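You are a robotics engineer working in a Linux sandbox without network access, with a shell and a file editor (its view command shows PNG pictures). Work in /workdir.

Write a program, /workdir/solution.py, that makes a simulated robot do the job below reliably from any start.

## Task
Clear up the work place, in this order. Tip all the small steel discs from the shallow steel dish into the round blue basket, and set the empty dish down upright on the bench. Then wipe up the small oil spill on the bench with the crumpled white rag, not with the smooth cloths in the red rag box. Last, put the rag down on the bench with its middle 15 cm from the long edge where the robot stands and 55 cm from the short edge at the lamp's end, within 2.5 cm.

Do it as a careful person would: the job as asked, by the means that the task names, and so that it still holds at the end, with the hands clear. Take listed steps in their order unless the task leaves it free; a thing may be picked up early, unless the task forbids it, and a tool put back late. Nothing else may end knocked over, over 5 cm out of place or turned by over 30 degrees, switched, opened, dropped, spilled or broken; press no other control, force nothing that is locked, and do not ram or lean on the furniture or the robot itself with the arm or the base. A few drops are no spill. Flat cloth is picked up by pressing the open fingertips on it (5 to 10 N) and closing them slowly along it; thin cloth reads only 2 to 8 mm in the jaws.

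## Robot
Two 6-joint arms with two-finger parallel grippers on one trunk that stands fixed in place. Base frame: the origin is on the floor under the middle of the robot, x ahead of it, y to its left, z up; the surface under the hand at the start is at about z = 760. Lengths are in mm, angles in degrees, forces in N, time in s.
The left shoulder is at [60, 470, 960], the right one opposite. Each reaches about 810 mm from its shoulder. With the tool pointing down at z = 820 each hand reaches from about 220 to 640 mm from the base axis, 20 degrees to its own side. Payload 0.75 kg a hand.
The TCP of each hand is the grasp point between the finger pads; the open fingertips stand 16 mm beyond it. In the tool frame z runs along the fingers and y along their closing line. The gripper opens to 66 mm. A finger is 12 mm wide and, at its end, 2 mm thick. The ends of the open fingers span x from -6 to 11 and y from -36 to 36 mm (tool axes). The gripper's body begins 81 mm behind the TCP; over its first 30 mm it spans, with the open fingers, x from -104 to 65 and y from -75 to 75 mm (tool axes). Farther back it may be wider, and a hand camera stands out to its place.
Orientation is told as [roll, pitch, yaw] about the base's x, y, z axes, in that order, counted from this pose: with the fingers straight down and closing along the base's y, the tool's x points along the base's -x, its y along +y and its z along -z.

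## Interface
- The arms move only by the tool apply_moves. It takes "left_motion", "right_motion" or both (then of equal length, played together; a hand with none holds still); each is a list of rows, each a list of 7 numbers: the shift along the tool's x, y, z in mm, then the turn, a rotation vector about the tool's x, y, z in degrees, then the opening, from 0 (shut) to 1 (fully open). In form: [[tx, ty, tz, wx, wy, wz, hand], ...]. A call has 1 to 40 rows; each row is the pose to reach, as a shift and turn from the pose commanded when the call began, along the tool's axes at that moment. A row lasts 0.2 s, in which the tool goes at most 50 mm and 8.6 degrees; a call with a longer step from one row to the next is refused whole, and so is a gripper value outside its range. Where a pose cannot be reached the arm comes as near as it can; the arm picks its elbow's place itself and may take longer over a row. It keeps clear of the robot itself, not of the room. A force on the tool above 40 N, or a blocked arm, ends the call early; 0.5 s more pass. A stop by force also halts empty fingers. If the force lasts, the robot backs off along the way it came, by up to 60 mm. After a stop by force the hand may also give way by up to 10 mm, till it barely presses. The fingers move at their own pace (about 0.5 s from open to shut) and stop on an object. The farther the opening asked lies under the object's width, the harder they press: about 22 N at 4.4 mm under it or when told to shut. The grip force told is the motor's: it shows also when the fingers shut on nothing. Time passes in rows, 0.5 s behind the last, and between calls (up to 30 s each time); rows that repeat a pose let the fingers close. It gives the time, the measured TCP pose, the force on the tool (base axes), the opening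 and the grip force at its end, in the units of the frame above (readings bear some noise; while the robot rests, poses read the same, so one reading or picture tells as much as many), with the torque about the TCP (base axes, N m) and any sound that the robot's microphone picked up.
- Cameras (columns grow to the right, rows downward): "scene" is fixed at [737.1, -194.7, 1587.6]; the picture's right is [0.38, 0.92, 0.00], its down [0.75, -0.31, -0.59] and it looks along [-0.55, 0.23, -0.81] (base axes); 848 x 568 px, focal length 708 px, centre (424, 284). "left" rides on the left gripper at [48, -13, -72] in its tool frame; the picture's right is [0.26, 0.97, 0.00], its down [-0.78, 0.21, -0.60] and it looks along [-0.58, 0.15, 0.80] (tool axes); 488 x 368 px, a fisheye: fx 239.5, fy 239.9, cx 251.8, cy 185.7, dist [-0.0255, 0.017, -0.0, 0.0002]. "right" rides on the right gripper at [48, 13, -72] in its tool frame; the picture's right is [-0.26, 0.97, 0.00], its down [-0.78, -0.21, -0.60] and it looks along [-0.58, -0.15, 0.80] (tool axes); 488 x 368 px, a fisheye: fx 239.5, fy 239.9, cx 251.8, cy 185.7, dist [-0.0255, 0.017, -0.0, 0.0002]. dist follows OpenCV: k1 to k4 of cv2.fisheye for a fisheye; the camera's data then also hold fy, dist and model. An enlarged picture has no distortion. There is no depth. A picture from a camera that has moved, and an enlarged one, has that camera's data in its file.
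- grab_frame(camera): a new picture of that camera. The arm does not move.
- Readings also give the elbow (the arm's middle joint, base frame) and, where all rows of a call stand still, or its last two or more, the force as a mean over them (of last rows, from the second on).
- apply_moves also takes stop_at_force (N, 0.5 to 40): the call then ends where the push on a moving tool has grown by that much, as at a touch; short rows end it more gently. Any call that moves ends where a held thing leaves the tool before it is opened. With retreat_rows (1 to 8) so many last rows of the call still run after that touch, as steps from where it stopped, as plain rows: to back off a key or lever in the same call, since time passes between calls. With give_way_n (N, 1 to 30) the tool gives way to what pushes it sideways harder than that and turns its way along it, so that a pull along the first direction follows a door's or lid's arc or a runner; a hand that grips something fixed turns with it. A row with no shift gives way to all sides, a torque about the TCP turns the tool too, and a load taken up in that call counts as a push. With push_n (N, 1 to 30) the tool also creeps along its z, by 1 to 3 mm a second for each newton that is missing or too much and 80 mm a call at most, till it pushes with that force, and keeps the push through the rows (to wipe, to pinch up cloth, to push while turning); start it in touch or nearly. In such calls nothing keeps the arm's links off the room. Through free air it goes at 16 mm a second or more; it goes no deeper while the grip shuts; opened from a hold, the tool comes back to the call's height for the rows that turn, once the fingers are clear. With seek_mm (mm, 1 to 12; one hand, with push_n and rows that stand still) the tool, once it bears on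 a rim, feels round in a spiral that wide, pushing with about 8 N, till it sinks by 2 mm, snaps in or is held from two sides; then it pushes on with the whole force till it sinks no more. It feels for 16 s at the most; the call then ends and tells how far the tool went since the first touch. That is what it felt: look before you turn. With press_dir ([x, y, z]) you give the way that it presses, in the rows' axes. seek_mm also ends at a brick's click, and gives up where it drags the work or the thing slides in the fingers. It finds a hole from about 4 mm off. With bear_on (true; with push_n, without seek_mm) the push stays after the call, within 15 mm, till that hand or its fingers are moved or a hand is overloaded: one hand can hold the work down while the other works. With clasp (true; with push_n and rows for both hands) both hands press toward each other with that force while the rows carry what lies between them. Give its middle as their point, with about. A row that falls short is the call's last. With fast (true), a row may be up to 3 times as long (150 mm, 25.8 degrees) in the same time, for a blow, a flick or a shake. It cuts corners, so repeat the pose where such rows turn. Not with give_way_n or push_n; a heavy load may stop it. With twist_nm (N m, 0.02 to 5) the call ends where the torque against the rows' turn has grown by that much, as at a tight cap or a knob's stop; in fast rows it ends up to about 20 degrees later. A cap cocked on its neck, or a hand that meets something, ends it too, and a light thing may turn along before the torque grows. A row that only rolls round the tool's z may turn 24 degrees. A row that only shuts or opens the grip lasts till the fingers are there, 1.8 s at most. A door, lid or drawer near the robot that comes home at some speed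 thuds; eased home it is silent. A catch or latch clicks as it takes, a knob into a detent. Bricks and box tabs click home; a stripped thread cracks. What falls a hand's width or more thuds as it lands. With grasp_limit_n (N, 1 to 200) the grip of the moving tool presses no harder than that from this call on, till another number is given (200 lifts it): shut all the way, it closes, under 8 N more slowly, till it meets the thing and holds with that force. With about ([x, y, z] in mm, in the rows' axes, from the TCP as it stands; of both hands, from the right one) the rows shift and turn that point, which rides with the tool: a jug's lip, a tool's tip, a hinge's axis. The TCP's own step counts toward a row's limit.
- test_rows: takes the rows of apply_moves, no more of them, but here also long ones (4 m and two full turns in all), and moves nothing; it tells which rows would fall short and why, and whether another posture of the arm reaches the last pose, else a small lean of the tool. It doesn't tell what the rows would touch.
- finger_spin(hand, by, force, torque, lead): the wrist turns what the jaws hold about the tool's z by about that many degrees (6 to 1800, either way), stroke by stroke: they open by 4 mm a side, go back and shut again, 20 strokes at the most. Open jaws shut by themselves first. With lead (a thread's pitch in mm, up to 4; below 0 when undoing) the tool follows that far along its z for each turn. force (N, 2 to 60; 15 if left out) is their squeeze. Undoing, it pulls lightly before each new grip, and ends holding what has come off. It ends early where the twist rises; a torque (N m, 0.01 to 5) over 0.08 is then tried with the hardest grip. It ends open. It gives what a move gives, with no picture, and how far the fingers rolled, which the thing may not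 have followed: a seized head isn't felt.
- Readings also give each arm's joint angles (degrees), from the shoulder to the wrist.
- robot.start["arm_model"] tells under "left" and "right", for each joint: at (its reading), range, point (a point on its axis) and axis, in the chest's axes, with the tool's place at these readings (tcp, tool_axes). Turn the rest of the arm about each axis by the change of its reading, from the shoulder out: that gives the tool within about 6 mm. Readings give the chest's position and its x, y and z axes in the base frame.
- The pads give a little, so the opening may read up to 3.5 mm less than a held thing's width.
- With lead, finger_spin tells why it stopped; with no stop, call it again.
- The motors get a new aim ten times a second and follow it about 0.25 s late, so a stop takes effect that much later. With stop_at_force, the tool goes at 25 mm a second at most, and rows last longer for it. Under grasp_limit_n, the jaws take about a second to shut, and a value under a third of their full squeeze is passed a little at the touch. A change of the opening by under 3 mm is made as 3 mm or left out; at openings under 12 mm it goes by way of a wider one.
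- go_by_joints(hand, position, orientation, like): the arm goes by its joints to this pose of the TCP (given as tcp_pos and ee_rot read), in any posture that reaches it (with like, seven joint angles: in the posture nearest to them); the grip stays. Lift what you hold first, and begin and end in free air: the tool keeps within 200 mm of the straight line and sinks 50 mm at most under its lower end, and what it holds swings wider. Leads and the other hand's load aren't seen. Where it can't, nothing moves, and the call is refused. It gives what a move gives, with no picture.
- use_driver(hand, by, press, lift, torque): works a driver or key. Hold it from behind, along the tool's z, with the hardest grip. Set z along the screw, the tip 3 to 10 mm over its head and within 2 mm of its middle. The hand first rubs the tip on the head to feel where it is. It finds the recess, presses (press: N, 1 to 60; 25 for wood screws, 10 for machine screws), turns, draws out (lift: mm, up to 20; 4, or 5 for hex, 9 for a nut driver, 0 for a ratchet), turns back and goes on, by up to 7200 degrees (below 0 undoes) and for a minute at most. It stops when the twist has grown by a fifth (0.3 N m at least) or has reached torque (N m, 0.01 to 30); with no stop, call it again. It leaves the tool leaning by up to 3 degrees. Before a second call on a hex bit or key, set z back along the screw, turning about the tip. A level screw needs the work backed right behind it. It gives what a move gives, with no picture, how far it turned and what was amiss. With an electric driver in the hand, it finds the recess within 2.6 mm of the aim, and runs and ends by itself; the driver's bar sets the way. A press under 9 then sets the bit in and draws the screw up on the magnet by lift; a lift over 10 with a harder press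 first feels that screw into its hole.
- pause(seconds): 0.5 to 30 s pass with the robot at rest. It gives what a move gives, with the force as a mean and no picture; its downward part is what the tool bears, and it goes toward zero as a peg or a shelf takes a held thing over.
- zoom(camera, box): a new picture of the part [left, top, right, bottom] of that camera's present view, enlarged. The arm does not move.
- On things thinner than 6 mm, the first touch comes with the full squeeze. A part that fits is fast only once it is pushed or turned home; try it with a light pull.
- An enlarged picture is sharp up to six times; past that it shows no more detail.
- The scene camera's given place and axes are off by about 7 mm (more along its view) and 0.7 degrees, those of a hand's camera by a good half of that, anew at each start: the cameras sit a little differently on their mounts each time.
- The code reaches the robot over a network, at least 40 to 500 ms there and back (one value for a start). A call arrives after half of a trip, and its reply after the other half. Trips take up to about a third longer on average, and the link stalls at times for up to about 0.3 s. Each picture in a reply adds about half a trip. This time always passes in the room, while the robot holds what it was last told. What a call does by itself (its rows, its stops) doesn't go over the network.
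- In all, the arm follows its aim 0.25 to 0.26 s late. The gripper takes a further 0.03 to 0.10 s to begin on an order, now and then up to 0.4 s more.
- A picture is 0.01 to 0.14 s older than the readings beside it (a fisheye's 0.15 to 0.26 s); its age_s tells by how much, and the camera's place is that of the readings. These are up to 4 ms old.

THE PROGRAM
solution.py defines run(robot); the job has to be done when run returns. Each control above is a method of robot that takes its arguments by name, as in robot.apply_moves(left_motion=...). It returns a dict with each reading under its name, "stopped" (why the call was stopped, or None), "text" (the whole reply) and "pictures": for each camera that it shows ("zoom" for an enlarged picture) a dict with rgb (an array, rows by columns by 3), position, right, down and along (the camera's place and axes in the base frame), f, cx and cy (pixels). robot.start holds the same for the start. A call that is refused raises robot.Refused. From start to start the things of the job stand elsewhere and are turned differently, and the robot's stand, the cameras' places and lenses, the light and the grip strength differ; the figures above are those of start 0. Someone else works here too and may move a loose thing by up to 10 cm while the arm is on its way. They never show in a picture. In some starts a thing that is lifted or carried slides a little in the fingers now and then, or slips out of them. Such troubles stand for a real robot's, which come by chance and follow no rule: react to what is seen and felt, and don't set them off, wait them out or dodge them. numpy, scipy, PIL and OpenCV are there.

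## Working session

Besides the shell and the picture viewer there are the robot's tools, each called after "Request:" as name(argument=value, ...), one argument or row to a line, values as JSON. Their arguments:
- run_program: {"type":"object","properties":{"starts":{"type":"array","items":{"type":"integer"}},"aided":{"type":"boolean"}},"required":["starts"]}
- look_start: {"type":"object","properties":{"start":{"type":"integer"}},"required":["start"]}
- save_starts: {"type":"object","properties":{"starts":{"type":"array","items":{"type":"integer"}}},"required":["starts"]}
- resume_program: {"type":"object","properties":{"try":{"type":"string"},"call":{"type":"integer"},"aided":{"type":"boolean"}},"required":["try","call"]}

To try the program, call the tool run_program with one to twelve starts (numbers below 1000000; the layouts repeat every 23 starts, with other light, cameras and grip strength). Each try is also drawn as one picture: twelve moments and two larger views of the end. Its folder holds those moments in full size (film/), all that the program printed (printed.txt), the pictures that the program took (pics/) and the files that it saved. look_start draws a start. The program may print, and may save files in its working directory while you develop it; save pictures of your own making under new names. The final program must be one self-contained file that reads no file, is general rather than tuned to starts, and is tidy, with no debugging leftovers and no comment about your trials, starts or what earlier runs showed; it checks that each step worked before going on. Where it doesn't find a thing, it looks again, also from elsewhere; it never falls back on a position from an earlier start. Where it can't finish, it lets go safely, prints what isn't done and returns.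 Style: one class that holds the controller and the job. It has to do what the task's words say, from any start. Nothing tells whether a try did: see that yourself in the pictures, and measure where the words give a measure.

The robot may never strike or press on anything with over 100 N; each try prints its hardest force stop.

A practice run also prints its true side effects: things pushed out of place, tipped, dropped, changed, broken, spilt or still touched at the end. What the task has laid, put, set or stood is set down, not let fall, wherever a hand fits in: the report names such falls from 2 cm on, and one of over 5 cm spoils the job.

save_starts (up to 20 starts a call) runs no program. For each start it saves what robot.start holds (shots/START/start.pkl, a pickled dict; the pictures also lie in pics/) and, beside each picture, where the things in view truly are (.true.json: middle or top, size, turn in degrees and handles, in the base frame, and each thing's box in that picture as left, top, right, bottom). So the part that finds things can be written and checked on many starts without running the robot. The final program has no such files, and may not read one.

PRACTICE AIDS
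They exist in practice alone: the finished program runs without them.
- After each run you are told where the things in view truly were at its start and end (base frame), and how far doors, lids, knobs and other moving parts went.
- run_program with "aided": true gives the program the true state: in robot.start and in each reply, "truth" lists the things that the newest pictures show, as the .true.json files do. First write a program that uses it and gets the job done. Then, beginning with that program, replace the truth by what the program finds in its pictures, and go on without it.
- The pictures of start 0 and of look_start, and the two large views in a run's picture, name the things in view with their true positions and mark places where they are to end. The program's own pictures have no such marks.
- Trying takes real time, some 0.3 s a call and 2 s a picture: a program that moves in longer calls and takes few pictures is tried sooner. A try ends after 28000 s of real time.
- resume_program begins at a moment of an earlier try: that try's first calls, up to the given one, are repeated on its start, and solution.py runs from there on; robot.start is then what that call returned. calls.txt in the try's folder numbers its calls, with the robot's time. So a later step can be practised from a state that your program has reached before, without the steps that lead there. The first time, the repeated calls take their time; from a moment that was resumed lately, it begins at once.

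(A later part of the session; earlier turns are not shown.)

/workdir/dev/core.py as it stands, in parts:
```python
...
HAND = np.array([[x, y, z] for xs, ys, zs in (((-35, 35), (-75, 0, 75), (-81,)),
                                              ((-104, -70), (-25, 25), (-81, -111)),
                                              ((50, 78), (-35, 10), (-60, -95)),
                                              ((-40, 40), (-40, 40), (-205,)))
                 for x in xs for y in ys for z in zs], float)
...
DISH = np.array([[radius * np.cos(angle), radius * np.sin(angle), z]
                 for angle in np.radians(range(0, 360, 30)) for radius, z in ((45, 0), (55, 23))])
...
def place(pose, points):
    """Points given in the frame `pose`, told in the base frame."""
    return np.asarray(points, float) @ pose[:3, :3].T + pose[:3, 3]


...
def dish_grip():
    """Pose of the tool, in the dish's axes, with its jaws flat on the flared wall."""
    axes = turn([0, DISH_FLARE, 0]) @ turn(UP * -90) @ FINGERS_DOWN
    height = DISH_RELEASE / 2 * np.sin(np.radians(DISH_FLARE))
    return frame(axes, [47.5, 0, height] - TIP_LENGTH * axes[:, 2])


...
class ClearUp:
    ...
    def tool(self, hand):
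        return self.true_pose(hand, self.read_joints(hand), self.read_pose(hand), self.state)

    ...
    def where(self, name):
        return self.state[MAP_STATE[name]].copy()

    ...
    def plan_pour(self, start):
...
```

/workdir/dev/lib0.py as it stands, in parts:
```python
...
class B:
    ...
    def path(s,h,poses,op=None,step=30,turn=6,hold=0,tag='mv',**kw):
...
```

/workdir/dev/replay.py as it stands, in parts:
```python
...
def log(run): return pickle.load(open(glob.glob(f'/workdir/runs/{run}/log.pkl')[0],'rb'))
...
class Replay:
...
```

Request:
run_program(
  starts=[93,95,96,98,108,109,110,111,112,113,114,115],
  aided=true,
)

```text
start 93: the program ran to its end; ended at 246 s after 127 calls; force stops 0; side effects: none; picture: runs/021_start93/film.png
truly, at the start (base frame, mm): steel sample dish middle [273.0, 178.0, 772.0], turned -14.0 degrees; blue basket middle [445.0, 40.0, 793.0], turned -90.0 degrees; sample disc middle [285.0, 175.0, 765.0], turned 83.0 degrees; sample disc middle [270.0, 190.0, 765.0], turned 83.0 degrees; sample disc middle [265.0, 169.0, 765.0], turned 48.0 degrees; sample disc middle [305.0, 170.0, 765.0], turned 20.0 degrees; sample disc middle [299.0, 198.0, 765.0], turned -7.0 degrees; sample disc middle [274.0, 211.0, 765.0], turned 32.0 degrees; sample disc middle [248.0, 199.0, 765.0], turned 35.0 degrees; sample disc middle [241.0, 171.0, 765.0], turned -8.0 degrees; sample disc middle [258.0, 149.0, 765.0], turned -8.0 degrees; sample disc middle [287.0, 148.0, 765.0], turned 106.0 degrees; green bench top top [635.0, -650.0, 760.0], turned -90.0 degrees; white rag middle [313.0, -197.0, 768.0], its own corners [[227.0, -219.0, 760.0], [349.0, -282.0, 760.0], [387.0, -168.0, 764.0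], [282.0, -105.0, 760.0]], 76% lying open; dimmer dial middle [557.0, 136.0, 797.0], turned to 0.0 degrees (shut 0.0, open 270.0); lamp dimmer middle [582.0, 244.0, 794.0], turned -4.0 degrees
truly, at the end (base frame, mm): steel sample dish middle [419.0, 436.0, 772.0], turned -26.0 degrees; blue basket middle [445.0, 40.0, 793.0], turned -90.0 degrees; sample disc middle [465.0, 68.0, 765.0], turned -159.0 degrees; sample disc middle [462.0, 47.0, 766.0], turned 178.0 degrees; sample disc middle [452.0, 39.0, 765.0], turned -155.0 degrees; sample disc middle [435.0, 72.0, 765.0], turned 18.0 degrees; sample disc middle [447.0, 59.0, 766.0], turned 89.0 degrees; sample disc middle [482.0, 60.0, 769.0], turned 173.0 degrees; sample disc middle [467.0, 48.0, 767.0], turned -168.0 degrees; sample disc middle [466.0, 52.0, 768.0], turned 151.0 degrees; sample disc middle [445.0, 6.0, 765.0], turned -180.0 degrees; sample disc middle [428.0, 42.0, 765.0], turned 5.0 degrees; white rag middle [355.0, 279.0, 771.0], its own corners [[375.0, 231.0, 760.0], [383.0, 247.0, 760.0], [364.0, 290.0, 760.0], [316.0, 270.0, 770.0]], 23% lying open; steel disc middle [316.0, -377.0, 764.0], turned -13.0 degrees; steel disc middle [320.0, -369.0, 761.0], turned -67.0 degrees; steel disc middle [336.0, -377.0, 764.0], turned 27.0 degrees
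truly, parts that move: dimmer dial turns from 0 (shut) to 270 (open) degrees: 0 at the start, 0 to 0 on the way, 0 at the end
MODE dishA
FAULT grasp_dish
 real 975 s

start 95: the program ran to its end; ended at 250 s after 129 calls; force stops 0; side effects: none; picture: runs/021_start95/film.png
truly, at the start (base frame, mm): steel sample dish middle [261.0, 132.0, 772.0], turned 130.0 degrees; blue basket middle [445.0, 40.0, 793.0], turned -90.0 degrees; sample disc middle [253.0, 141.0, 765.0], turned -133.0 degrees; sample disc middle [257.0, 120.0, 765.0], turned -133.0 degrees; sample disc middle [273.0, 134.0, 765.0], turned -168.0 degrees; sample disc middle [240.0, 157.0, 765.0], turned 165.0 degrees; sample disc middle [228.0, 131.0, 765.0], turned 137.0 degrees; sample disc middle [241.0, 106.0, 765.0], turned 177.0 degrees; sample disc middle [269.0, 100.0, 765.0], turned 180.0 degrees; sample disc middle [291.0, 119.0, 765.0], turned 136.0 degrees; sample disc middle [290.0, 147.0, 765.0], turned 136.0 degrees; sample disc middle [267.0, 164.0, 765.0], turned -110.0 degrees; white rag middle [313.0, -197.0, 768.0], its own corners [[227.0, -219.0, 760.0], [349.0, -282.0, 760.0], [387.0, -168.0, 764.0], [282.0, -105.0, 760.0]], 76% lying open; dimmer dial middle [557.0, 136.0, 797.0], turned to 0.0 degrees (shut 0.0, open 270.0); lamp dimmer middle [582.0, 244.0, 794.0], turned -4.0 degrees; passed disc middle [451.0, -310.0, 770.0], turned -61.0 degrees
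truly, at the end (base frame, mm): steel sample dish middle [423.0, 430.0, 772.0], turned 126.0 degrees; blue basket middle [445.0, 40.0, 793.0], turned -90.0 degrees; sample disc middle [450.0, 70.0, 766.0], turned -16.0 degrees; sample disc middle [478.0, 25.0, 766.0], turned -121.0 degrees; sample disc middle [431.0, 47.0, 765.0], turned -40.0 degrees; sample disc middle [457.0, 86.0, 772.0], turned -162.0 degrees; sample disc middle [421.0, 62.0, 767.0], turned 168.0 degrees; sample disc middle [474.0, 30.0, 767.0], turned -115.0 degrees; sample disc middle [446.0, 38.0, 766.0], turned -35.0 degrees; sample disc middle [422.0, 52.0, 767.0], turned -79.0 degrees; sample disc middle [436.0, 87.0, 772.0], turned -79.0 degrees; sample disc middle [440.0, 70.0, 765.0], turned -12.0 degrees; white rag middle [349.0, 269.0, 769.0], its own corners [[360.0, 235.0, 760.0], [369.0, 242.0, 762.0], [357.0, 278.0, 760.0], [306.0, 286.0, 760.0]], 28% lying open; steel disc middle [316.0, -377.0, 764.0], turned -13.0 degrees; steel disc middle [336.0, -377.0, 764.0], turned 27.0 degrees; steel disc middle [320.0, -369.0, 761.0], turned -67.0 degrees
truly, parts that move: dimmer dial turns from 0 (shut) to 270 (open) degrees: 0 at the start, 0 to 0 on the way, 0 at the end
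MODE dishB
FAULT grasp_dish
 real 906 s

start 96: the program ran to its end; ended at 307 s after 150 calls; force stops 0; side effects: none; picture: runs/021_start96/film.png
truly, at the start (base frame, mm): steel sample dish middle [308.0, 223.0, 772.0], turned 52.0 degrees; blue basket middle [445.0, 40.0, 793.0], turned -90.0 degrees; sample disc middle [316.0, 233.0, 765.0], turned 149.0 degrees; sample disc middle [296.0, 225.0, 765.0], turned 149.0 degrees; sample disc middle [313.0, 212.0, 765.0], turned 114.0 degrees; sample disc middle [328.0, 249.0, 765.0], turned 86.0 degrees; sample disc middle [300.0, 255.0, 765.0], turned 59.0 degrees; sample disc middle [279.0, 237.0, 765.0], turned 98.0 degrees; sample disc middle [279.0, 208.0, 765.0], turned 101.0 degrees; sample disc middle [301.0, 191.0, 765.0], turned 58.0 degrees; sample disc middle [329.0, 198.0, 765.0], turned 58.0 degrees; sample disc middle [341.0, 223.0, 765.0], turned 172.0 degrees; white rag middle [313.0, -197.0, 768.0], its own corners [[227.0, -219.0, 760.0], [348.0, -282.0, 760.0], [387.0, -169.0, 764.0], [282.0, -105.0, 760.0]], 76% lying open; dimmer dial middle [557.0, 136.0, 797.0], turned to 0.0 degrees (shut 0.0, open 270.0); lamp dimmer middle [582.0, 244.0, 794.0], turned -5.0 degrees; passed disc middle [450.0, -310.0, 770.0], turned -61.0 degrees
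truly, at the end (base frame, mm): steel sample dish middle [416.0, 442.0, 772.0], turned 38.0 degrees; blue basket middle [445.0, 40.0, 793.0], turned -90.0 degrees; sample disc middle [460.0, 53.0, 766.0], turned 36.0 degrees; sample disc middle [477.0, 47.0, 768.0], turned 118.0 degrees; sample disc middle [430.0, 71.0, 765.0], turned -130.0 degrees; sample disc middle [444.0, 64.0, 766.0], turned -64.0 degrees; sample disc middle [474.0, 38.0, 766.0], turned -143.0 degrees; sample disc middle [456.0, 33.0, 765.0], turned -137.0 degrees; sample disc middle [442.0, 53.0, 767.0], turned 112.0 degrees; sample disc middle [453.0, 74.0, 768.0], turned 33.0 degrees; white rag middle [354.0, 281.0, 769.0], its own corners [[356.0, 240.0, 760.0], [380.0, 249.0, 760.0], [383.0, 284.0, 765.0], [309.0, 297.0, 760.0]], 28% lying open; steel disc middle [316.0, -377.0, 764.0], turned -13.0 degrees; steel disc middle [336.0, -377.0, 764.0], turned 27.0 degrees; steel disc middle [320.0, -369.0, 761.0], turned -67.0 degrees; steel disc middle [346.0, -364.0, 761.0], turned -9.0 degrees; steel disc middle [313.0, -390.0, 763.0], turned -11.0 degrees
truly, parts that move: dimmer dial turns from 0 (shut) to 270 (open) degrees: 0 at the start, 0 to 0 on the way, 0 at the end
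MODE basketA
FAULT pour
MISHAP empty_dish the basket was moved
 real 1025 s

start 98: the program ran to its end; ended at 282 s after 150 calls; force stops 0; side effects: none; picture: runs/021_start98/film.png
truly, at the start (base frame, mm): steel sample dish middle [364.0, 205.0, 772.0], turned -81.0 degrees; blue basket middle [445.0, 40.0, 793.0], turned -90.0 degrees; sample disc middle [366.0, 193.0, 765.0], turned 16.0 degrees; sample disc middle [374.0, 213.0, 765.0], turned 16.0 degrees; sample disc middle [353.0, 209.0, 765.0], turned -19.0 degrees; sample disc middle [369.0, 173.0, 765.0], turned -47.0 degrees; sample disc middle [392.0, 189.0, 765.0], turned -74.0 degrees; sample disc middle [394.0, 217.0, 765.0], turned -35.0 degrees; sample disc middle [373.0, 236.0, 765.0], turned -32.0 degrees; sample disc middle [345.0, 232.0, 765.0], turned -75.0 degrees; sample disc middle [332.0, 207.0, 765.0], turned -75.0 degrees; sample disc middle [342.0, 181.0, 765.0], turned 39.0 degrees; white rag middle [313.0, -197.0, 768.0], its own corners [[227.0, -219.0, 760.0], [348.0, -282.0, 760.0], [387.0, -169.0, 764.0], [282.0, -105.0, 760.0]], 76% lying open; dimmer dial middle [557.0, 136.0, 797.0], turned to 0.0 degrees (shut 0.0, open 270.0); lamp dimmer middle [582.0, 244.0, 794.0], turned -5.0 degrees; small red box middle [594.0, -72.0, 798.0], turned -98.0 degrees
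truly, at the end (base frame, mm): steel sample dish middle [414.0, 441.0, 772.0], turned -89.0 degrees; blue basket middle [445.0, 40.0, 793.0], turned -90.0 degrees; sample disc middle [453.0, 52.0, 766.0], turned 76.0 degrees; sample disc middle [452.0, 72.0, 765.0], turned -129.0 degrees; sample disc middle [467.0, 65.0, 766.0], turned 16.0 degrees; sample disc middle [459.0, 39.0, 767.0], turned 60.0 degrees; sample disc middle [442.0, 47.0, 765.0], turned -32.0 degrees; sample disc middle [426.0, 45.0, 766.0], turned 29.0 degrees; sample disc middle [440.0, 85.0, 771.0], turned -19.0 degrees; sample disc middle [432.0, 65.0, 765.0], turned 14.0 degrees; sample disc middle [458.0, 11.0, 765.0], turned -5.0 degrees; sample disc middle [475.0, 22.0, 765.0], turned -113.0 degrees; white rag middle [344.0, 281.0, 768.0], its own corners [[340.0, 238.0, 760.0], [392.0, 252.0, 760.0], [377.0, 281.0, 760.0], [319.0, 317.0, 766.0]], 34% lying open; steel disc middle [316.0, -377.0, 764.0], turned -13.0 degrees; steel disc middle [320.0, -369.0, 761.0], turned -67.0 degrees; steel disc middle [336.0, -377.0, 764.0], turned 27.0 degrees
truly, parts that move: dimmer dial turns from 0 (shut) to 270 (open) degrees: 0 at the start, 0 to 0 on the way, 0 at the end
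MODE basketB
FAULT pour
MISHAP empty_dish the basket was moved
 real 977 s

start 108: the program ran to its end; ended at 265 s after 142 calls; force stops 0; side effects: none; picture: runs/021_start108/film.png
truly, at the start (base frame, mm): steel sample dish middle [271.0, 137.0, 772.0], turned 175.0 degrees; blue basket middle [445.0, 40.0, 793.0], turned -90.0 degrees; sample disc middle [259.0, 138.0, 765.0], turned -88.0 degrees; sample disc middle [276.0, 126.0, 765.0], turned -88.0 degrees; sample disc middle [278.0, 147.0, 765.0], turned -123.0 degrees; sample disc middle [238.0, 140.0, 765.0], turned -150.0 degrees; sample disc middle [249.0, 113.0, 765.0], turned -178.0 degrees; sample disc middle [276.0, 105.0, 765.0], turned -139.0 degrees; sample disc middle [299.0, 120.0, 765.0], turned -136.0 degrees; sample disc middle [301.0, 149.0, 765.0], turned -179.0 degrees; sample disc middle [281.0, 168.0, 765.0], turned -179.0 degrees; sample disc middle [253.0, 164.0, 765.0], turned -65.0 degrees; green bench top top [635.0, -650.0, 760.0], turned -90.0 degrees; white rag middle [313.0, -197.0, 768.0], its own corners [[227.0, -219.0, 760.0], [349.0, -282.0, 760.0], [387.0, -168.0, 764.0], [282.0, -105.0, 760.0]], 76% lying open; dimmer dial middle [557.0, 136.0, 797.0], turned to 0.0 degrees (shut 0.0, open 270.0); lamp dimmer middle [582.0, 244.0, 794.0], turned -4.0 degrees
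truly, at the end (base frame, mm): steel sample dish middle [422.0, 433.0, 772.0], turned 174.0 degrees; blue basket middle [445.0, 40.0, 793.0], turned -90.0 degrees; sample disc middle [453.0, 36.0, 765.0], turned -6.0 degrees; sample disc middle [449.0, 56.0, 765.0], turned -92.0 degrees; sample disc middle [463.0, 70.0, 766.0], turned -37.0 degrees; sample disc middle [473.0, 24.0, 765.0], turned 53.0 degrees; sample disc middle [468.0, 47.0, 766.0], turned -28.0 degrees; sample disc middle [457.0, 54.0, 768.0], turned -95.0 degrees; sample disc middle [443.0, 75.0, 766.0], turned 106.0 degrees; sample disc middle [429.0, 70.0, 765.0], turned -114.0 degrees; sample disc middle [423.0, 56.0, 766.0], turned -176.0 degrees; sample disc middle [448.0, 59.0, 767.0], turned -160.0 degrees; white rag middle [344.0, 273.0, 769.0], its own corners [[348.0, 247.0, 766.0], [378.0, 228.0, 760.0], [365.0, 283.0, 767.0], [311.0, 300.0, 760.0]], 31% lying open; steel disc middle [316.0, -377.0, 764.0], turned -13.0 degrees; steel disc middle [320.0, -369.0, 761.0], turned -67.0 degrees; steel disc middle [336.0, -377.0, 764.0], turned 27.0 degrees
truly, parts that move: dimmer dial turns from 0 (shut) to 270 (open) degrees: 0 at the start, 0 to 0 on the way, 0 at the end
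MODE rag
FAULT pinch_rag
FAULT pinch_rag
 real 962 s

start 109: the program ran to its end; ended at 286 s after 140 calls; force stops 0; side effects: none; picture: runs/021_start109/film.png
truly, at the start (base frame, mm): steel sample dish middle [273.0, 157.0, 772.0], turned -131.0 degrees; blue basket middle [445.0, 40.0, 793.0], turned -90.0 degrees; sample disc middle [265.0, 148.0, 765.0], turned -34.0 degrees; sample disc middle [285.0, 155.0, 765.0], turned -34.0 degrees; sample disc middle [269.0, 168.0, 765.0], turned -69.0 degrees; sample disc middle [252.0, 132.0, 765.0], turned -97.0 degrees; sample disc middle [279.0, 125.0, 765.0], turned -124.0 degrees; sample disc middle [302.0, 142.0, 765.0], turned -85.0 degrees; sample disc middle [303.0, 170.0, 765.0], turned -82.0 degrees; sample disc middle [282.0, 188.0, 765.0], turned -125.0 degrees; sample disc middle [254.0, 183.0, 765.0], turned -125.0 degrees; sample disc middle [240.0, 158.0, 765.0], turned -11.0 degrees; green bench top top [635.0, -650.0, 760.0], turned -90.0 degrees; white rag middle [313.0, -197.0, 768.0], its own corners [[227.0, -219.0, 760.0], [349.0, -282.0, 760.0], [387.0, -168.0, 764.0], [282.0, -105.0, 760.0]], 76% lying open; dimmer dial middle [557.0, 136.0, 797.0], turned to 0.0 degrees (shut 0.0, open 270.0); lamp dimmer middle [582.0, 244.0, 794.0], turned -4.0 degrees
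truly, at the end (base frame, mm): steel sample dish middle [416.0, 430.0, 772.0], turned -133.0 degrees; blue basket middle [445.0, 40.0, 793.0], turned -90.0 degrees; sample disc middle [439.0, 45.0, 765.0], turned 78.0 degrees; sample disc middle [445.0, 66.0, 765.0], turned -111.0 degrees; sample disc middle [439.0, 54.0, 767.0], turned -30.0 degrees; sample disc middle [457.0, 36.0, 767.0], turned 45.0 degrees; sample disc middle [439.0, 50.0, 770.0], turned -7.0 degrees; sample disc middle [438.0, 74.0, 769.0], turned 14.0 degrees; sample disc middle [428.0, 62.0, 766.0], turned -19.0 degrees; sample disc middle [440.0, 74.0, 767.0], turned -100.0 degrees; sample disc middle [457.0, 49.0, 767.0], turned 62.0 degrees; sample disc middle [475.0, 28.0, 765.0], turned 114.0 degrees; white rag middle [353.0, 273.0, 769.0], its own corners [[325.0, 248.0, 762.0], [327.0, 253.0, 761.0], [385.0, 250.0, 760.0], [328.0, 299.0, 764.0]], 23% lying open; steel disc middle [316.0, -377.0, 764.0], turned -13.0 degrees; steel disc middle [320.0, -369.0, 761.0], turned -67.0 degrees; steel disc middle [336.0, -377.0, 764.0], turned 27.0 degrees
truly, parts that move: dimmer dial turns from 0 (shut) to 270 (open) degrees: 0 at the start, 0 to 0 on the way, 0 at the end
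MODE ragdrop1
FAULT wipe
MISHAP wipe_up what was held has left the tool
 real 1060 s

start 110: the program ran to its end; ended at 278 s after 141 calls; force stops 0; side effects: none; picture: runs/021_start110/film.png
truly, at the start (base frame, mm): steel sample dish middle [429.0, 225.0, 772.0], turned -105.0 degrees; blue basket middle [545.0, 40.0, 793.0], turned -90.0 degrees; sample disc middle [426.0, 213.0, 765.0], turned -9.0 degrees; sample disc middle [441.0, 228.0, 765.0], turned -8.0 degrees; sample disc middle [420.0, 234.0, 765.0], turned -43.0 degrees; sample disc middle [421.0, 193.0, 765.0], turned -71.0 degrees; sample disc middle [448.0, 199.0, 765.0], turned -99.0 degrees; sample disc middle [462.0, 224.0, 765.0], turned -59.0 degrees; sample disc middle [450.0, 250.0, 765.0], turned -56.0 degrees; sample disc middle [423.0, 257.0, 765.0], turned -100.0 degrees; sample disc middle [400.0, 240.0, 765.0], turned -99.0 degrees; sample disc middle [399.0, 212.0, 765.0], turned 15.0 degrees; white rag middle [413.0, -197.0, 768.0], its own corners [[327.0, -219.0, 760.0], [448.0, -282.0, 760.0], [487.0, -169.0, 764.0], [382.0, -105.0, 760.0]], 76% lying open; dimmer dial middle [657.0, 136.0, 797.0], turned to 0.0 degrees (shut 0.0, open 270.0)
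truly, at the end (base frame, mm): steel sample dish middle [520.0, 437.0, 772.0], turned -103.0 degrees; blue basket middle [545.0, 39.0, 793.0], turned -91.0 degrees; sample disc middle [546.0, 75.0, 765.0], turned -149.0 degrees; sample disc middle [545.0, 66.0, 768.0], turned 47.0 degrees; sample disc middle [567.0, 66.0, 765.0], turned 157.0 degrees; sample disc middle [565.0, 33.0, 765.0], turned 12.0 degrees; sample disc middle [544.0, 47.0, 765.0], turned 35.0 degrees; sample disc middle [537.0, 79.0, 769.0], turned -2.0 degrees; sample disc middle [517.0, 56.0, 765.0], turned 67.0 degrees; sample disc middle [521.0, 40.0, 766.0], turned -17.0 degrees; sample disc middle [576.0, 32.0, 766.0], turned -174.0 degrees; sample disc middle [543.0, 54.0, 768.0], turned -41.0 degrees; green bench top top [735.0, -650.0, 760.0], turned -90.0 degrees; white rag middle [445.0, 275.0, 774.0], its own corners [[424.0, 271.0, 767.0], [483.0, 258.0, 768.0], [456.0, 261.0, 760.0], [418.0, 301.0, 769.0]], 19% lying open; steel disc middle [395.0, -401.0, 763.0], turned -57.0 degrees; steel disc middle [403.0, -384.0, 761.0], turned -59.0 degrees
truly, parts that move: dimmer dial turns from 0 (shut) to 270 (open) degrees: 0 at the start, 0 to 0 on the way, 0 at the end
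MODE ragdrop2
FAULT lay_rag
MISHAP put_rag_away what was held has left the tool
 real 939 s

start 111: the program ran to its end; ended at 348 s after 148 calls; force stops 0; side effects: none; picture: runs/021_start111/film.png
truly, at the start (base frame, mm): steel sample dish middle [297.0, 133.0, 772.0], turned -2.0 degrees; blue basket middle [495.0, 90.0, 793.0], turned -90.0 degrees; sample disc middle [309.0, 133.0, 765.0], turned 95.0 degrees; sample disc middle [291.0, 144.0, 765.0], turned 95.0 degrees; sample disc middle [291.0, 123.0, 765.0], turned 60.0 degrees; sample disc middle [330.0, 132.0, 765.0], turned 32.0 degrees; sample disc middle [318.0, 158.0, 765.0], turned 5.0 degrees; sample disc middle [291.0, 165.0, 765.0], turned 44.0 degrees; sample disc middle [268.0, 148.0, 765.0], turned 47.0 degrees; sample disc middle [267.0, 120.0, 765.0], turned 4.0 degrees; sample disc middle [289.0, 101.0, 765.0], turned 4.0 degrees; sample disc middle [316.0, 107.0, 765.0], turned 118.0 degrees; green bench top top [685.0, -600.0, 760.0], turned -90.0 degrees; white rag middle [363.0, -147.0, 768.0], its own corners [[277.0, -169.0, 760.0], [399.0, -232.0, 760.0], [437.0, -118.0, 764.0], [332.0, -55.0, 760.0]], 76% lying open; steel disc middle [370.0, -319.0, 761.0], turned -67.0 degrees; steel disc middle [367.0, -327.0, 764.0], turned -14.0 degrees
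truly, at the end (base frame, mm): steel sample dish middle [472.0, 479.0, 772.0], turned -2.0 degrees; blue basket middle [495.0, 90.0, 793.0], turned -90.0 degrees; sample disc middle [483.0, 105.0, 765.0], turned 178.0 degrees; sample disc middle [514.0, 127.0, 774.0], turned -60.0 degrees; sample disc middle [509.0, 106.0, 766.0], turned 87.0 degrees; sample disc middle [492.0, 115.0, 768.0], turned -133.0 degrees; sample disc middle [479.0, 124.0, 767.0], turned -33.0 degrees; sample disc middle [507.0, 71.0, 766.0], turned -14.0 degrees; sample disc middle [512.0, 70.0, 765.0], turned 164.0 degrees; sample disc middle [491.0, 83.0, 765.0], turned 178.0 degrees; sample disc middle [504.0, 122.0, 768.0], turned 61.0 degrees; green bench top top [685.0, -600.0, 760.0], turned -90.0 degrees; white rag middle [397.0, 326.0, 771.0], its own corners [[398.0, 314.0, 760.0], [415.0, 291.0, 760.0], [384.0, 350.0, 760.0], [373.0, 334.0, 766.0]], 18% lying open; steel disc middle [345.0, -351.0, 763.0], turned -57.0 degrees; steel disc middle [353.0, -334.0, 761.0], turned -59.0 degrees; steel disc middle [366.0, -327.0, 764.0], turned -13.0 degrees
truly, parts that move: dimmer dial turns from 0 (shut) to 270 (open) degrees: 0 at the start, 0 to 0 on the way, 0 at the end
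MODE ragdrop3
FAULT wipe
MISHAP wipe_up what was held has left the tool
 real 1403 s

start 112: the program ran to its end; ended at 311 s after 145 calls; force stops 0; side effects: none; picture: runs/021_start112/film.png
truly, at the start (base frame, mm): steel sample dish middle [249.0, 193.0, 772.0], turned 162.0 degrees; blue basket middle [445.0, 90.0, 793.0], turned -90.0 degrees; sample disc middle [237.0, 197.0, 765.0], turned -101.0 degrees; sample disc middle [252.0, 181.0, 765.0], turned -101.0 degrees; sample disc middle [258.0, 201.0, 765.0], turned -136.0 degrees; sample disc middle [218.0, 203.0, 765.0], turned -164.0 degrees; sample disc middle [222.0, 175.0, 765.0], turned 168.0 degrees; sample disc middle [246.0, 160.0, 765.0], turned -152.0 degrees; sample disc middle [273.0, 170.0, 765.0], turned -149.0 degrees; sample disc middle [281.0, 197.0, 765.0], turned 167.0 degrees; sample disc middle [266.0, 221.0, 765.0], turned 168.0 degrees; sample disc middle [238.0, 223.0, 765.0], turned -78.0 degrees; white rag middle [313.0, -147.0, 768.0], its own corners [[227.0, -169.0, 760.0], [348.0, -232.0, 760.0], [387.0, -119.0, 764.0], [282.0, -55.0, 760.0]], 76% lying open; dimmer dial middle [557.0, 186.0, 797.0], turned to 0.0 degrees (shut 0.0, open 270.0); lamp dimmer middle [582.0, 294.0, 794.0], turned -5.0 degrees; small red box middle [594.0, -22.0, 798.0], turned -98.0 degrees
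truly, at the end (base frame, mm): steel sample dish middle [425.0, 478.0, 772.0], turned 162.0 degrees; blue basket middle [445.0, 90.0, 793.0], turned -90.0 degrees; sample disc middle [447.0, 98.0, 766.0], turned -10.0 degrees; sample disc middle [438.0, 137.0, 772.0], turned -5.0 degrees; sample disc middle [478.0, 96.0, 765.0], turned 170.0 degrees; sample disc middle [458.0, 86.0, 766.0], turned -25.0 degrees; sample disc middle [443.0, 96.0, 769.0], turned -53.0 degrees; sample disc middle [441.0, 117.0, 768.0], turned -150.0 degrees; sample disc middle [468.0, 114.0, 765.0], turned -146.0 degrees; sample disc middle [440.0, 121.0, 770.0], turned 131.0 degrees; green bench top top [635.0, -600.0, 760.0], turned -90.0 degrees; white rag middle [348.0, 315.0, 770.0], its own corners [[340.0, 263.0, 769.0], [385.0, 295.0, 760.0], [383.0, 317.0, 762.0], [321.0, 327.0, 760.0]], 30% lying open; steel disc middle [316.0, -327.0, 764.0], turned -13.0 degrees; steel disc middle [313.0, -340.0, 763.0], turned -11.0 degrees; steel disc middle [295.0, -351.0, 763.0], turned -57.0 degrees; steel disc middle [316.0, -363.0, 764.0], turned -7.0 degrees
truly, parts that move: dimmer dial turns from 0 (shut) to 270 (open) degrees: 0 at the start, 0 to 0 on the way, 0 at the end
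MODE dishdrop1
FAULT pour
MISHAP empty_dish what was held has left the tool
 real 1012 s

start 113: the program ran to its end; ended at 274 s after 148 calls; force stops 0; side effects: none; picture: runs/021_start113/film.png
truly, at the start (base frame, mm): steel sample dish middle [340.0, 271.0, 772.0], turned 62.0 degrees; blue basket middle [445.0, 90.0, 793.0], turned -90.0 degrees; sample disc middle [346.0, 282.0, 765.0], turned 159.0 degrees; sample disc middle [328.0, 271.0, 765.0], turned 159.0 degrees; sample disc middle [346.0, 261.0, 765.0], turned 124.0 degrees; sample disc middle [355.0, 300.0, 765.0], turned 97.0 degrees; sample disc middle [327.0, 301.0, 765.0], turned 69.0 degrees; sample disc middle [308.0, 279.0, 765.0], turned 108.0 degrees; sample disc middle [314.0, 252.0, 765.0], turned 111.0 degrees; sample disc middle [339.0, 238.0, 765.0], turned 68.0 degrees; sample disc middle [365.0, 250.0, 765.0], turned 68.0 degrees; sample disc middle [372.0, 277.0, 765.0], turned -178.0 degrees; white rag middle [313.0, -147.0, 768.0], its own corners [[227.0, -169.0, 760.0], [349.0, -232.0, 760.0], [387.0, -118.0, 764.0], [282.0, -55.0, 760.0]], 76% lying open; small red box middle [594.0, -22.0, 798.0], turned -98.0 degrees; large red box middle [599.0, -5.0, 795.0], turned -98.0 degrees; passed disc middle [451.0, -260.0, 770.0], turned -61.0 degrees
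truly, at the end (base frame, mm): steel sample dish middle [415.0, 481.0, 772.0], turned 42.0 degrees; blue basket middle [445.0, 90.0, 793.0], turned -90.0 degrees; sample disc middle [479.0, 121.0, 771.0], turned -35.0 degrees; sample disc middle [463.0, 111.0, 767.0], turned -69.0 degrees; sample disc middle [475.0, 81.0, 765.0], turned 143.0 degrees; sample disc middle [463.0, 117.0, 769.0], turned -88.0 degrees; sample disc middle [451.0, 109.0, 770.0], turned 59.0 degrees; sample disc middle [482.0, 100.0, 767.0], turned -140.0 degrees; sample disc middle [435.0, 94.0, 766.0], turned -155.0 degrees; sample disc middle [462.0, 98.0, 765.0], turned 177.0 degrees; sample disc middle [452.0, 101.0, 766.0], turned 102.0 degrees; sample disc middle [441.0, 104.0, 765.0], turned -97.0 degrees; green bench top top [635.0, -600.0, 760.0], turned -90.0 degrees; white rag middle [352.0, 319.0, 769.0], its own corners [[333.0, 298.0, 760.0], [387.0, 302.0, 760.0], [376.0, 323.0, 763.0], [317.0, 342.0, 760.0]], 26% lying open; steel disc middle [316.0, -327.0, 764.0], turned -13.0 degrees; steel disc middle [313.0, -340.0, 763.0], turned -11.0 degrees
truly, parts that move: dimmer dial turns from 0 (shut) to 270 (open) degrees: 0 at the start, 0 to 0 on the way, 0 at the end; lamp head turns from 0 (shut) to 45 (open) degrees: -0 at the start, -0 to -0 on the way, -0 at the end
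MODE dishdrop2
FAULT set_dish_down
MISHAP empty_dish what was held has left the tool
 real 1008 s

start 114: the program ran to its end; ended at 359 s after 143 calls; force stops 0; side effects: none; picture: runs/021_start114/film.png
truly, at the start (base frame, mm): steel sample dish middle [336.0, 215.0, 772.0], turned 100.0 degrees; blue basket middle [445.0, 40.0, 793.0], turned -90.0 degrees; sample disc middle [334.0, 227.0, 765.0], turned -163.0 degrees; sample disc middle [327.0, 207.0, 765.0], turned -163.0 degrees; sample disc middle [347.0, 211.0, 765.0], turned 162.0 degrees; sample disc middle [330.0, 247.0, 765.0], turned 135.0 degrees; sample disc middle [307.0, 230.0, 765.0], turned 107.0 degrees; sample disc middle [306.0, 202.0, 765.0], turned 146.0 degrees; sample disc middle [327.0, 184.0, 765.0], turned 149.0 degrees; sample disc middle [355.0, 189.0, 765.0], turned 106.0 degrees; sample disc middle [369.0, 214.0, 765.0], turned 106.0 degrees; sample disc middle [357.0, 240.0, 765.0], turned -140.0 degrees; white rag middle [313.0, -197.0, 768.0], its own corners [[227.0, -219.0, 760.0], [349.0, -282.0, 760.0], [387.0, -168.0, 764.0], [282.0, -105.0, 760.0]], 76% lying open; dimmer dial middle [557.0, 136.0, 797.0], turned to 0.0 degrees (shut 0.0, open 270.0); lamp dimmer middle [582.0, 244.0, 794.0], turned -4.0 degrees; small red box middle [594.0, -72.0, 798.0], turned -98.0 degrees
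truly, at the end (base frame, mm): steel sample dish middle [418.0, 442.0, 772.0], turned 92.0 degrees; blue basket middle [445.0, 40.0, 793.0], turned -90.0 degrees; sample disc middle [477.0, 75.0, 771.0], turned 149.0 degrees; sample disc middle [477.0, 30.0, 765.0], turned 38.0 degrees; sample disc middle [460.0, 71.0, 765.0], turned 54.0 degrees; sample disc middle [479.0, 45.0, 766.0], turned 83.0 degrees; sample disc middle [461.0, 53.0, 766.0], turned -114.0 degrees; sample disc middle [468.0, 61.0, 768.0], turned 151.0 degrees; sample disc middle [451.0, 33.0, 765.0], turned 116.0 degrees; sample disc middle [443.0, 41.0, 766.0], turned -106.0 degrees; sample disc middle [446.0, 70.0, 766.0], turned -157.0 degrees; sample disc middle [472.0, 51.0, 768.0], turned 137.0 degrees; white rag middle [353.0, 276.0, 770.0], its own corners [[323.0, 226.0, 760.0], [391.0, 267.0, 765.0], [386.0, 302.0, 760.0], [308.0, 280.0, 760.0]], 30% lying open; steel disc middle [316.0, -377.0, 764.0], turned -13.0 degrees; steel disc middle [336.0, -377.0, 764.0], turned 27.0 degrees; steel disc middle [320.0, -369.0, 761.0], turned -67.0 degrees
truly, parts that move: dimmer dial turns from 0 (shut) to 270 (open) degrees: 0 at the start, 0 to 0 on the way, 0 at the end
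MODE ragB
FAULT pinch_rag
FAULT pinch_rag
 real 1223 s

start 115: the program ran to its end; ended at 292 s after 144 calls; force stops 0; side effects: none; picture: runs/021_start115/film.png
truly, at the start (base frame, mm): steel sample dish middle [278.0, 94.0, 772.0], turned 168.0 degrees; blue basket middle [445.0, 40.0, 793.0], turned -90.0 degrees; sample disc middle [266.0, 96.0, 765.0], turned -95.0 degrees; sample disc middle [282.0, 82.0, 765.0], turned -95.0 degrees; sample disc middle [286.0, 103.0, 765.0], turned -130.0 degrees; sample disc middle [246.0, 101.0, 765.0], turned -157.0 degrees; sample disc middle [253.0, 73.0, 765.0], turned 175.0 degrees; sample disc middle [279.0, 61.0, 765.0], turned -146.0 degrees; sample disc middle [304.0, 74.0, 765.0], turned -143.0 degrees; sample disc middle [310.0, 102.0, 765.0], turned 174.0 degrees; sample disc middle [292.0, 124.0, 765.0], turned 174.0 degrees; sample disc middle [263.0, 123.0, 765.0], turned -72.0 degrees; white rag middle [313.0, -197.0, 768.0], its own corners [[227.0, -219.0, 760.0], [349.0, -282.0, 760.0], [387.0, -168.0, 764.0], [282.0, -105.0, 760.0]], 76% lying open; dimmer dial middle [557.0, 136.0, 797.0], turned to 0.0 degrees (shut 0.0, open 270.0); lamp dimmer middle [582.0, 244.0, 794.0], turned -4.0 degrees; passed disc middle [451.0, -310.0, 770.0], turned -61.0 degrees
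truly, at the end (base frame, mm): steel sample dish middle [419.0, 431.0, 772.0], turned 152.0 degrees; blue basket middle [445.0, 40.0, 793.0], turned -90.0 degrees; sample disc middle [478.0, 32.0, 765.0], turned 35.0 degrees; sample disc middle [444.0, 14.0, 765.0], turned 54.0 degrees; sample disc middle [448.0, 61.0, 766.0], turned 138.0 degrees; sample disc middle [471.0, 62.0, 768.0], turned 163.0 degrees; sample disc middle [469.0, 66.0, 765.0], turned 56.0 degrees; sample disc middle [453.0, 50.0, 765.0], turned -138.0 degrees; sample disc middle [453.0, 74.0, 766.0], turned 0.0 degrees; sample disc middle [462.0, 39.0, 767.0], turned 27.0 degrees; sample disc middle [450.0, 73.0, 768.0], turned -55.0 degrees; sample disc middle [470.0, 56.0, 766.0], turned -107.0 degrees; white rag middle [342.0, 265.0, 771.0], its own corners [[368.0, 225.0, 760.0], [374.0, 238.0, 761.0], [325.0, 277.0, 760.0], [297.0, 279.0, 766.0]], 25% lying open; steel disc middle [316.0, -377.0, 764.0], turned -13.0 degrees; steel disc middle [336.0, -377.0, 764.0], turned 27.0 degrees; steel disc middle [320.0, -369.0, 761.0], turned -67.0 degrees
truly, parts that move: dimmer dial turns from 0 (shut) to 270 (open) degrees: 0 at the start, 0 to 0 on the way, 0 at the end
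MODE dishdrop3
FAULT pour
MISHAP empty_dish what was held has left the tool
 real 966 s
```

```bash
cd /workdir/dev && python3 ev.py 021 | cut -c1-140; python3 - <<'EOF'
from replay import *
import os
for d in sorted(glob.glob('/workdir/runs/0[12][189]_start*')):
    run=os.path.basename(d)
    if run[:3] not in('018','019','021'): continue
    L=log(run); last=None
    for i,r in enumerate(L):
        b=[(t['centre'],t['yaw']) for t in (r.get('truth') or []) if t['name']=='blue basket']
        if b:
            if last and b[0]!=last[1]: print(run,last,'->',i,b[0],[L[k].get('who',[''])[0] for k in range(last[0]+1,i+1)])
            last=(i,b[0])
EOF
grep -c "right saw \['basket" ../runs/021_start*/log.txt | tr '\n' ' '; grep -A1 -h "look_down_on      r" ../runs/021_start1[01]*/log.txt | grep "pic#1[5-9] \|pic#2[0-9] " | cut -c1-60
```

```text
021_start93 rag err [10.  9.] discs seen in basket 10 passes 3 pinches 2 closes 2 fetch 0 looks 9 thud 1
021_start95 rag err [ 4. -1.] discs seen in basket 10 passes 3 pinches 2 closes 4 fetch 0 looks 9 thud 1
021_start96 rag err [ 9. 11.] discs seen in basket 10 passes 3 pinches 2 closes 3 fetch 0 looks 12 thud 1
021_start98 rag err [-1. 11.] discs seen in basket 10 passes 3 pinches 2 closes 2 fetch 0 looks 12 thud 1
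021_start108 rag err [-1.  3.] discs seen in basket 10 passes 3 pinches 2 closes 2 fetch 0 looks 13 thud 1
021_start109 rag err [8. 3.] discs seen in basket 10 passes 3 pinches 3 closes 5 fetch 0 looks 10 thud 1
021_start110 rag err [0. 5.] discs seen in basket 10 passes 3 pinches 3 closes 4 fetch 0 looks 10 thud 1
021_start111 rag err [2. 6.] discs seen in basket 10 passes 4 pinches 3 closes 3 fetch 0 looks 10 thud 1
021_start112 rag err [ 3. -5.] discs seen in basket 10 passes 3 pinches 2 closes 2 fetch 0 looks 11 thud 1
021_start113 rag err [ 7. -1.] discs seen in basket 10 passes 3 pinches 2 closes 2 fetch 1 looks 11 thud 1
021_start114 rag err [8. 6.] discs seen in basket 10 passes 4 pinches 2 closes 4 fetch 0 looks 10 thud 1
021_start115 rag err [-3. -5.] discs seen in basket 10 passes 3 pinches 2 closes 2 fetch 0 looks 11 thud 1
021_start110 (35, ([545.0, 40.0, 793.0], -90.0)) -> 36 ([545.0, 39.0, 793.0], -91.0) ['pour']
../runs/021_start108/log.txt:8 ../runs/021_start109/log.txt:7 ../runs/021_start110/log.txt:5 ../runs/021_start111/log.txt:6 ../runs/021_start112/log.txt:7 ../runs/021_start113/log.txt:6 ../runs/021_start114/log.txt:6 ../runs/021_start115/log.txt:6 ../runs/021_start93/log.txt:6 ../runs/021_start95/log.txt:5 ../runs/021_start96/log.txt:7 ../runs/021_start98/log.txt:8    pic#17 right saw ['basket', 'long'] basket [440.1  40.9] 
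   pic#17 right saw ['basket', 'long'] basket [441.9  38.4] 
   pic#17 right saw ['basket', 'long'] basket [538.2  41.7] 
   pic#17 right saw ['basket'] basket [489.8  85.7] dish [29
   pic#17 right saw ['basket', 'long'] basket [441.  88.] di
   pic#17 right saw ['basket', 'long'] basket [439.9  88.4] 
   pic#17 right saw ['basket', 'long'] basket [439.4  36.2] 
   pic#17 right saw ['basket', 'long'] basket [437.2  40.6] 
```

View /workdir/dev/t.png

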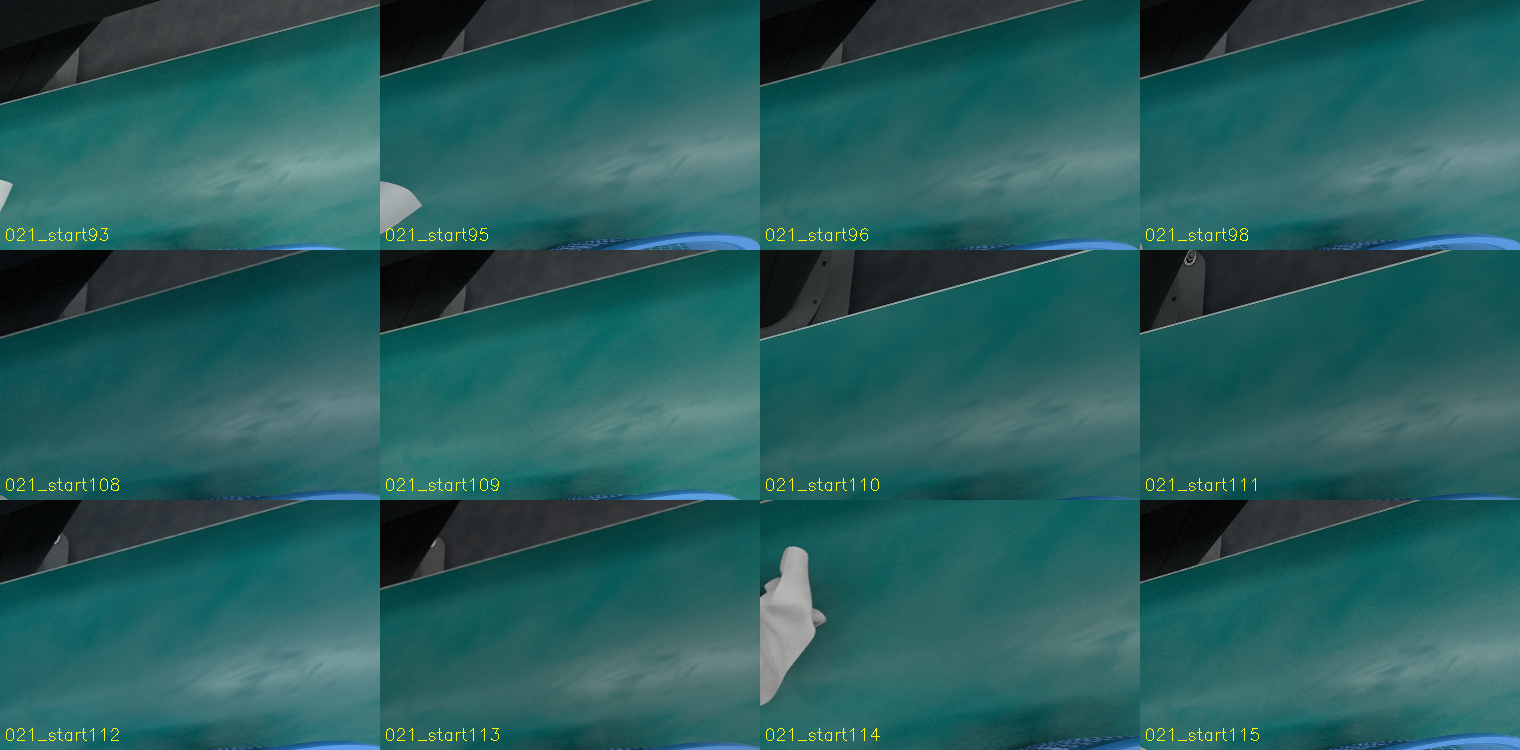

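```bash
cd /workdir/dev && cat > t_p4.py <<'EOF'
from replay import *
import os
for d in sorted(glob.glob('/workdir/runs/02[01]_start*')):
    run=os.path.basename(d); L=log(run); j=ClearUp(Replay(L))
    ks=[i for i,r in enumerate(L) if r.get('who',[''])[0]=='pour' and r['call']=='apply_moves']
    k=ks[-2]; j.state=L[k]['state']; out=[]
    for kk in (k-2,k):
        j.reading=L[kk]; T=j.tool('left'); D=T@np.linalg.inv(dish_grip()); dz=[t['centre'][2] for t in (L[kk].get('truth') or []) if 'dish' in t['name']]
        out.append((round(place(T,HAND)[:,2].min()-822),round(place(D,DISH)[:,2].min()-822),round(dz[0]-place(D,[0,0,12])[2]) if dz else None))
    j.reading=L[k-2]
    st=j.tool('left')
    try: P=j.plan_pour(st)
    except RuntimeError: continue
    j.reading=L[k]
    print(run,j.where('basket').round(),'start(hand,dish,err)',out[0],'end',out[1],'sag',(j.tool('left')[:3,3]-P[-1][:3,3]).round())
print([(32+4*n,round(place(p,HAND)[:,2].min()-822),round(place(p@np.linalg.inv(dish_grip()),DISH)[:,2].min()-822)) for n,p in enumerate(P)][::2])
EOF
python3 t_p4.py; ls ../runs/021_start110/film; sed -n 34,39p ../runs/021_start110/calls.txt | cut -c1-150
```

```text
020_start1000 [443.  34.] start(hand,dish,err) (107, 18, None) end (17, 38, None) sag [-3.  0. -8.]
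020_start123456 [491.  40.] start(hand,dish,err) (107, 18, None) end (18, 37, None) sag [-1.  1. -8.]
020_start5003 [538.  44.] start(hand,dish,err) (92, -1, None) end (17, 36, None) sag [-2. -1. -9.]
020_start55 [498.  85.] start(hand,dish,err) (104, 15, None) end (17, 37, None) sag [-1. -0. -8.]
020_start58 [537.  44.] start(hand,dish,err) (93, 0, None) end (17, 36, None) sag [-3. -0. -9.]
020_start61 [488.  40.] start(hand,dish,err) (109, 20, None) end (19, 38, None) sag [-2.  0. -7.]
020_start64 [539.  38.] start(hand,dish,err) (92, -2, None) end (17, 37, None) sag [-0.  2. -8.]
020_start65 [490.  86.] start(hand,dish,err) (104, 15, None) end (18, 38, None) sag [-0.  1. -7.]
020_start654321 [442.  34.] start(hand,dish,err) (108, 19, None) end (18, 38, None) sag [-1.  1. -8.]
020_start77777 [439.  86.] start(hand,dish,err) (106, 17, None) end (17, 37, None) sag [-3.  0. -9.]
020_start88 [491.  84.] start(hand,dish,err) (104, 15, None) end (15, 35, None) sag [ -2.  -1. -10.]
020_start999998 [438.  37.] start(hand,dish,err) (106, 18, None) end (15, 36, None) sag [ -2.   1. -10.]
021_start108 [437.  36.] start(hand,dish,err) (106, 18, -2) end (17, 37, 2) sag [-2. -2. -9.]
021_start109 [440.  34.] start(hand,dish,err) (108, 21, -2) end (17, 36, 0) sag [-3.  1. -9.]
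021_start110 [536.  36.] start(hand,dish,err) (89, -5, -2) end (17, 37, 0) sag [-2.  0. -8.]
021_start111 [489.  84.] start(hand,dish,err) (105, 16, -6) end (18, 38, 0) sag [-3.  0. -8.]
021_start112 [440.  84.] start(hand,dish,err) (103, 14, -1) end (18, 38, -2) sag [-3. -1. -7.]
021_start113 [439.  86.] start(hand,dish,err) (107, 18, 2) end (19, 39, 4) sag [-3. -1. -6.]
021_start114 [437.  32.] start(hand,dish,err) (108, 20, 4) end (18, 38, 3) sag [-3.  0. -8.]
021_start115 [433.  39.] start(hand,dish,err) (109, 21, 4) end (20, 40, 5) sag [-4.  0. -5.]
021_start93 [441.  36.] start(hand,dish,err) (105, 16, 3) end (18, 38, 3) sag [-3.  0. -7.]
021_start95 [435.  38.] start(hand,dish,err) (107, 19, -5) end (16, 37, 3) sag [-2.  0. -9.]
021_start96 [437.  35.] start(hand,dish,err) (105, 18, 4) end (17, 37, 5) sag [-2.  1. -8.]
021_start98 [444.  33.] start(hand,dish,err) (107, 19, 3) end (18, 38, 3) sag [-4.  1. -8.]
[(32, 118, 22), (40, 113, 22), (48, 104, 22), (56, 94, 22), (64, 83, 22), (72, 72, 22), (80, 62, 22), (88, 51, 22), (96, 39, 22), (104, 28, 22), (112, 23, 31), (120, 23, 47)]
00_0s.png
01_17s.png
02_32s.png
03_57s.png
04_74s.png
05_93s.png
06_115s.png
07_140s.png
08_168s.png
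09_209s.png
10_249s.png
11_278s.png
34 47.1 s apply_moves
35 47.3 s grab_frame
36 51.2 s apply_moves
37 57.3 s apply_moves
38 60.1 s apply_moves
39 62.0 s apply_moves
```

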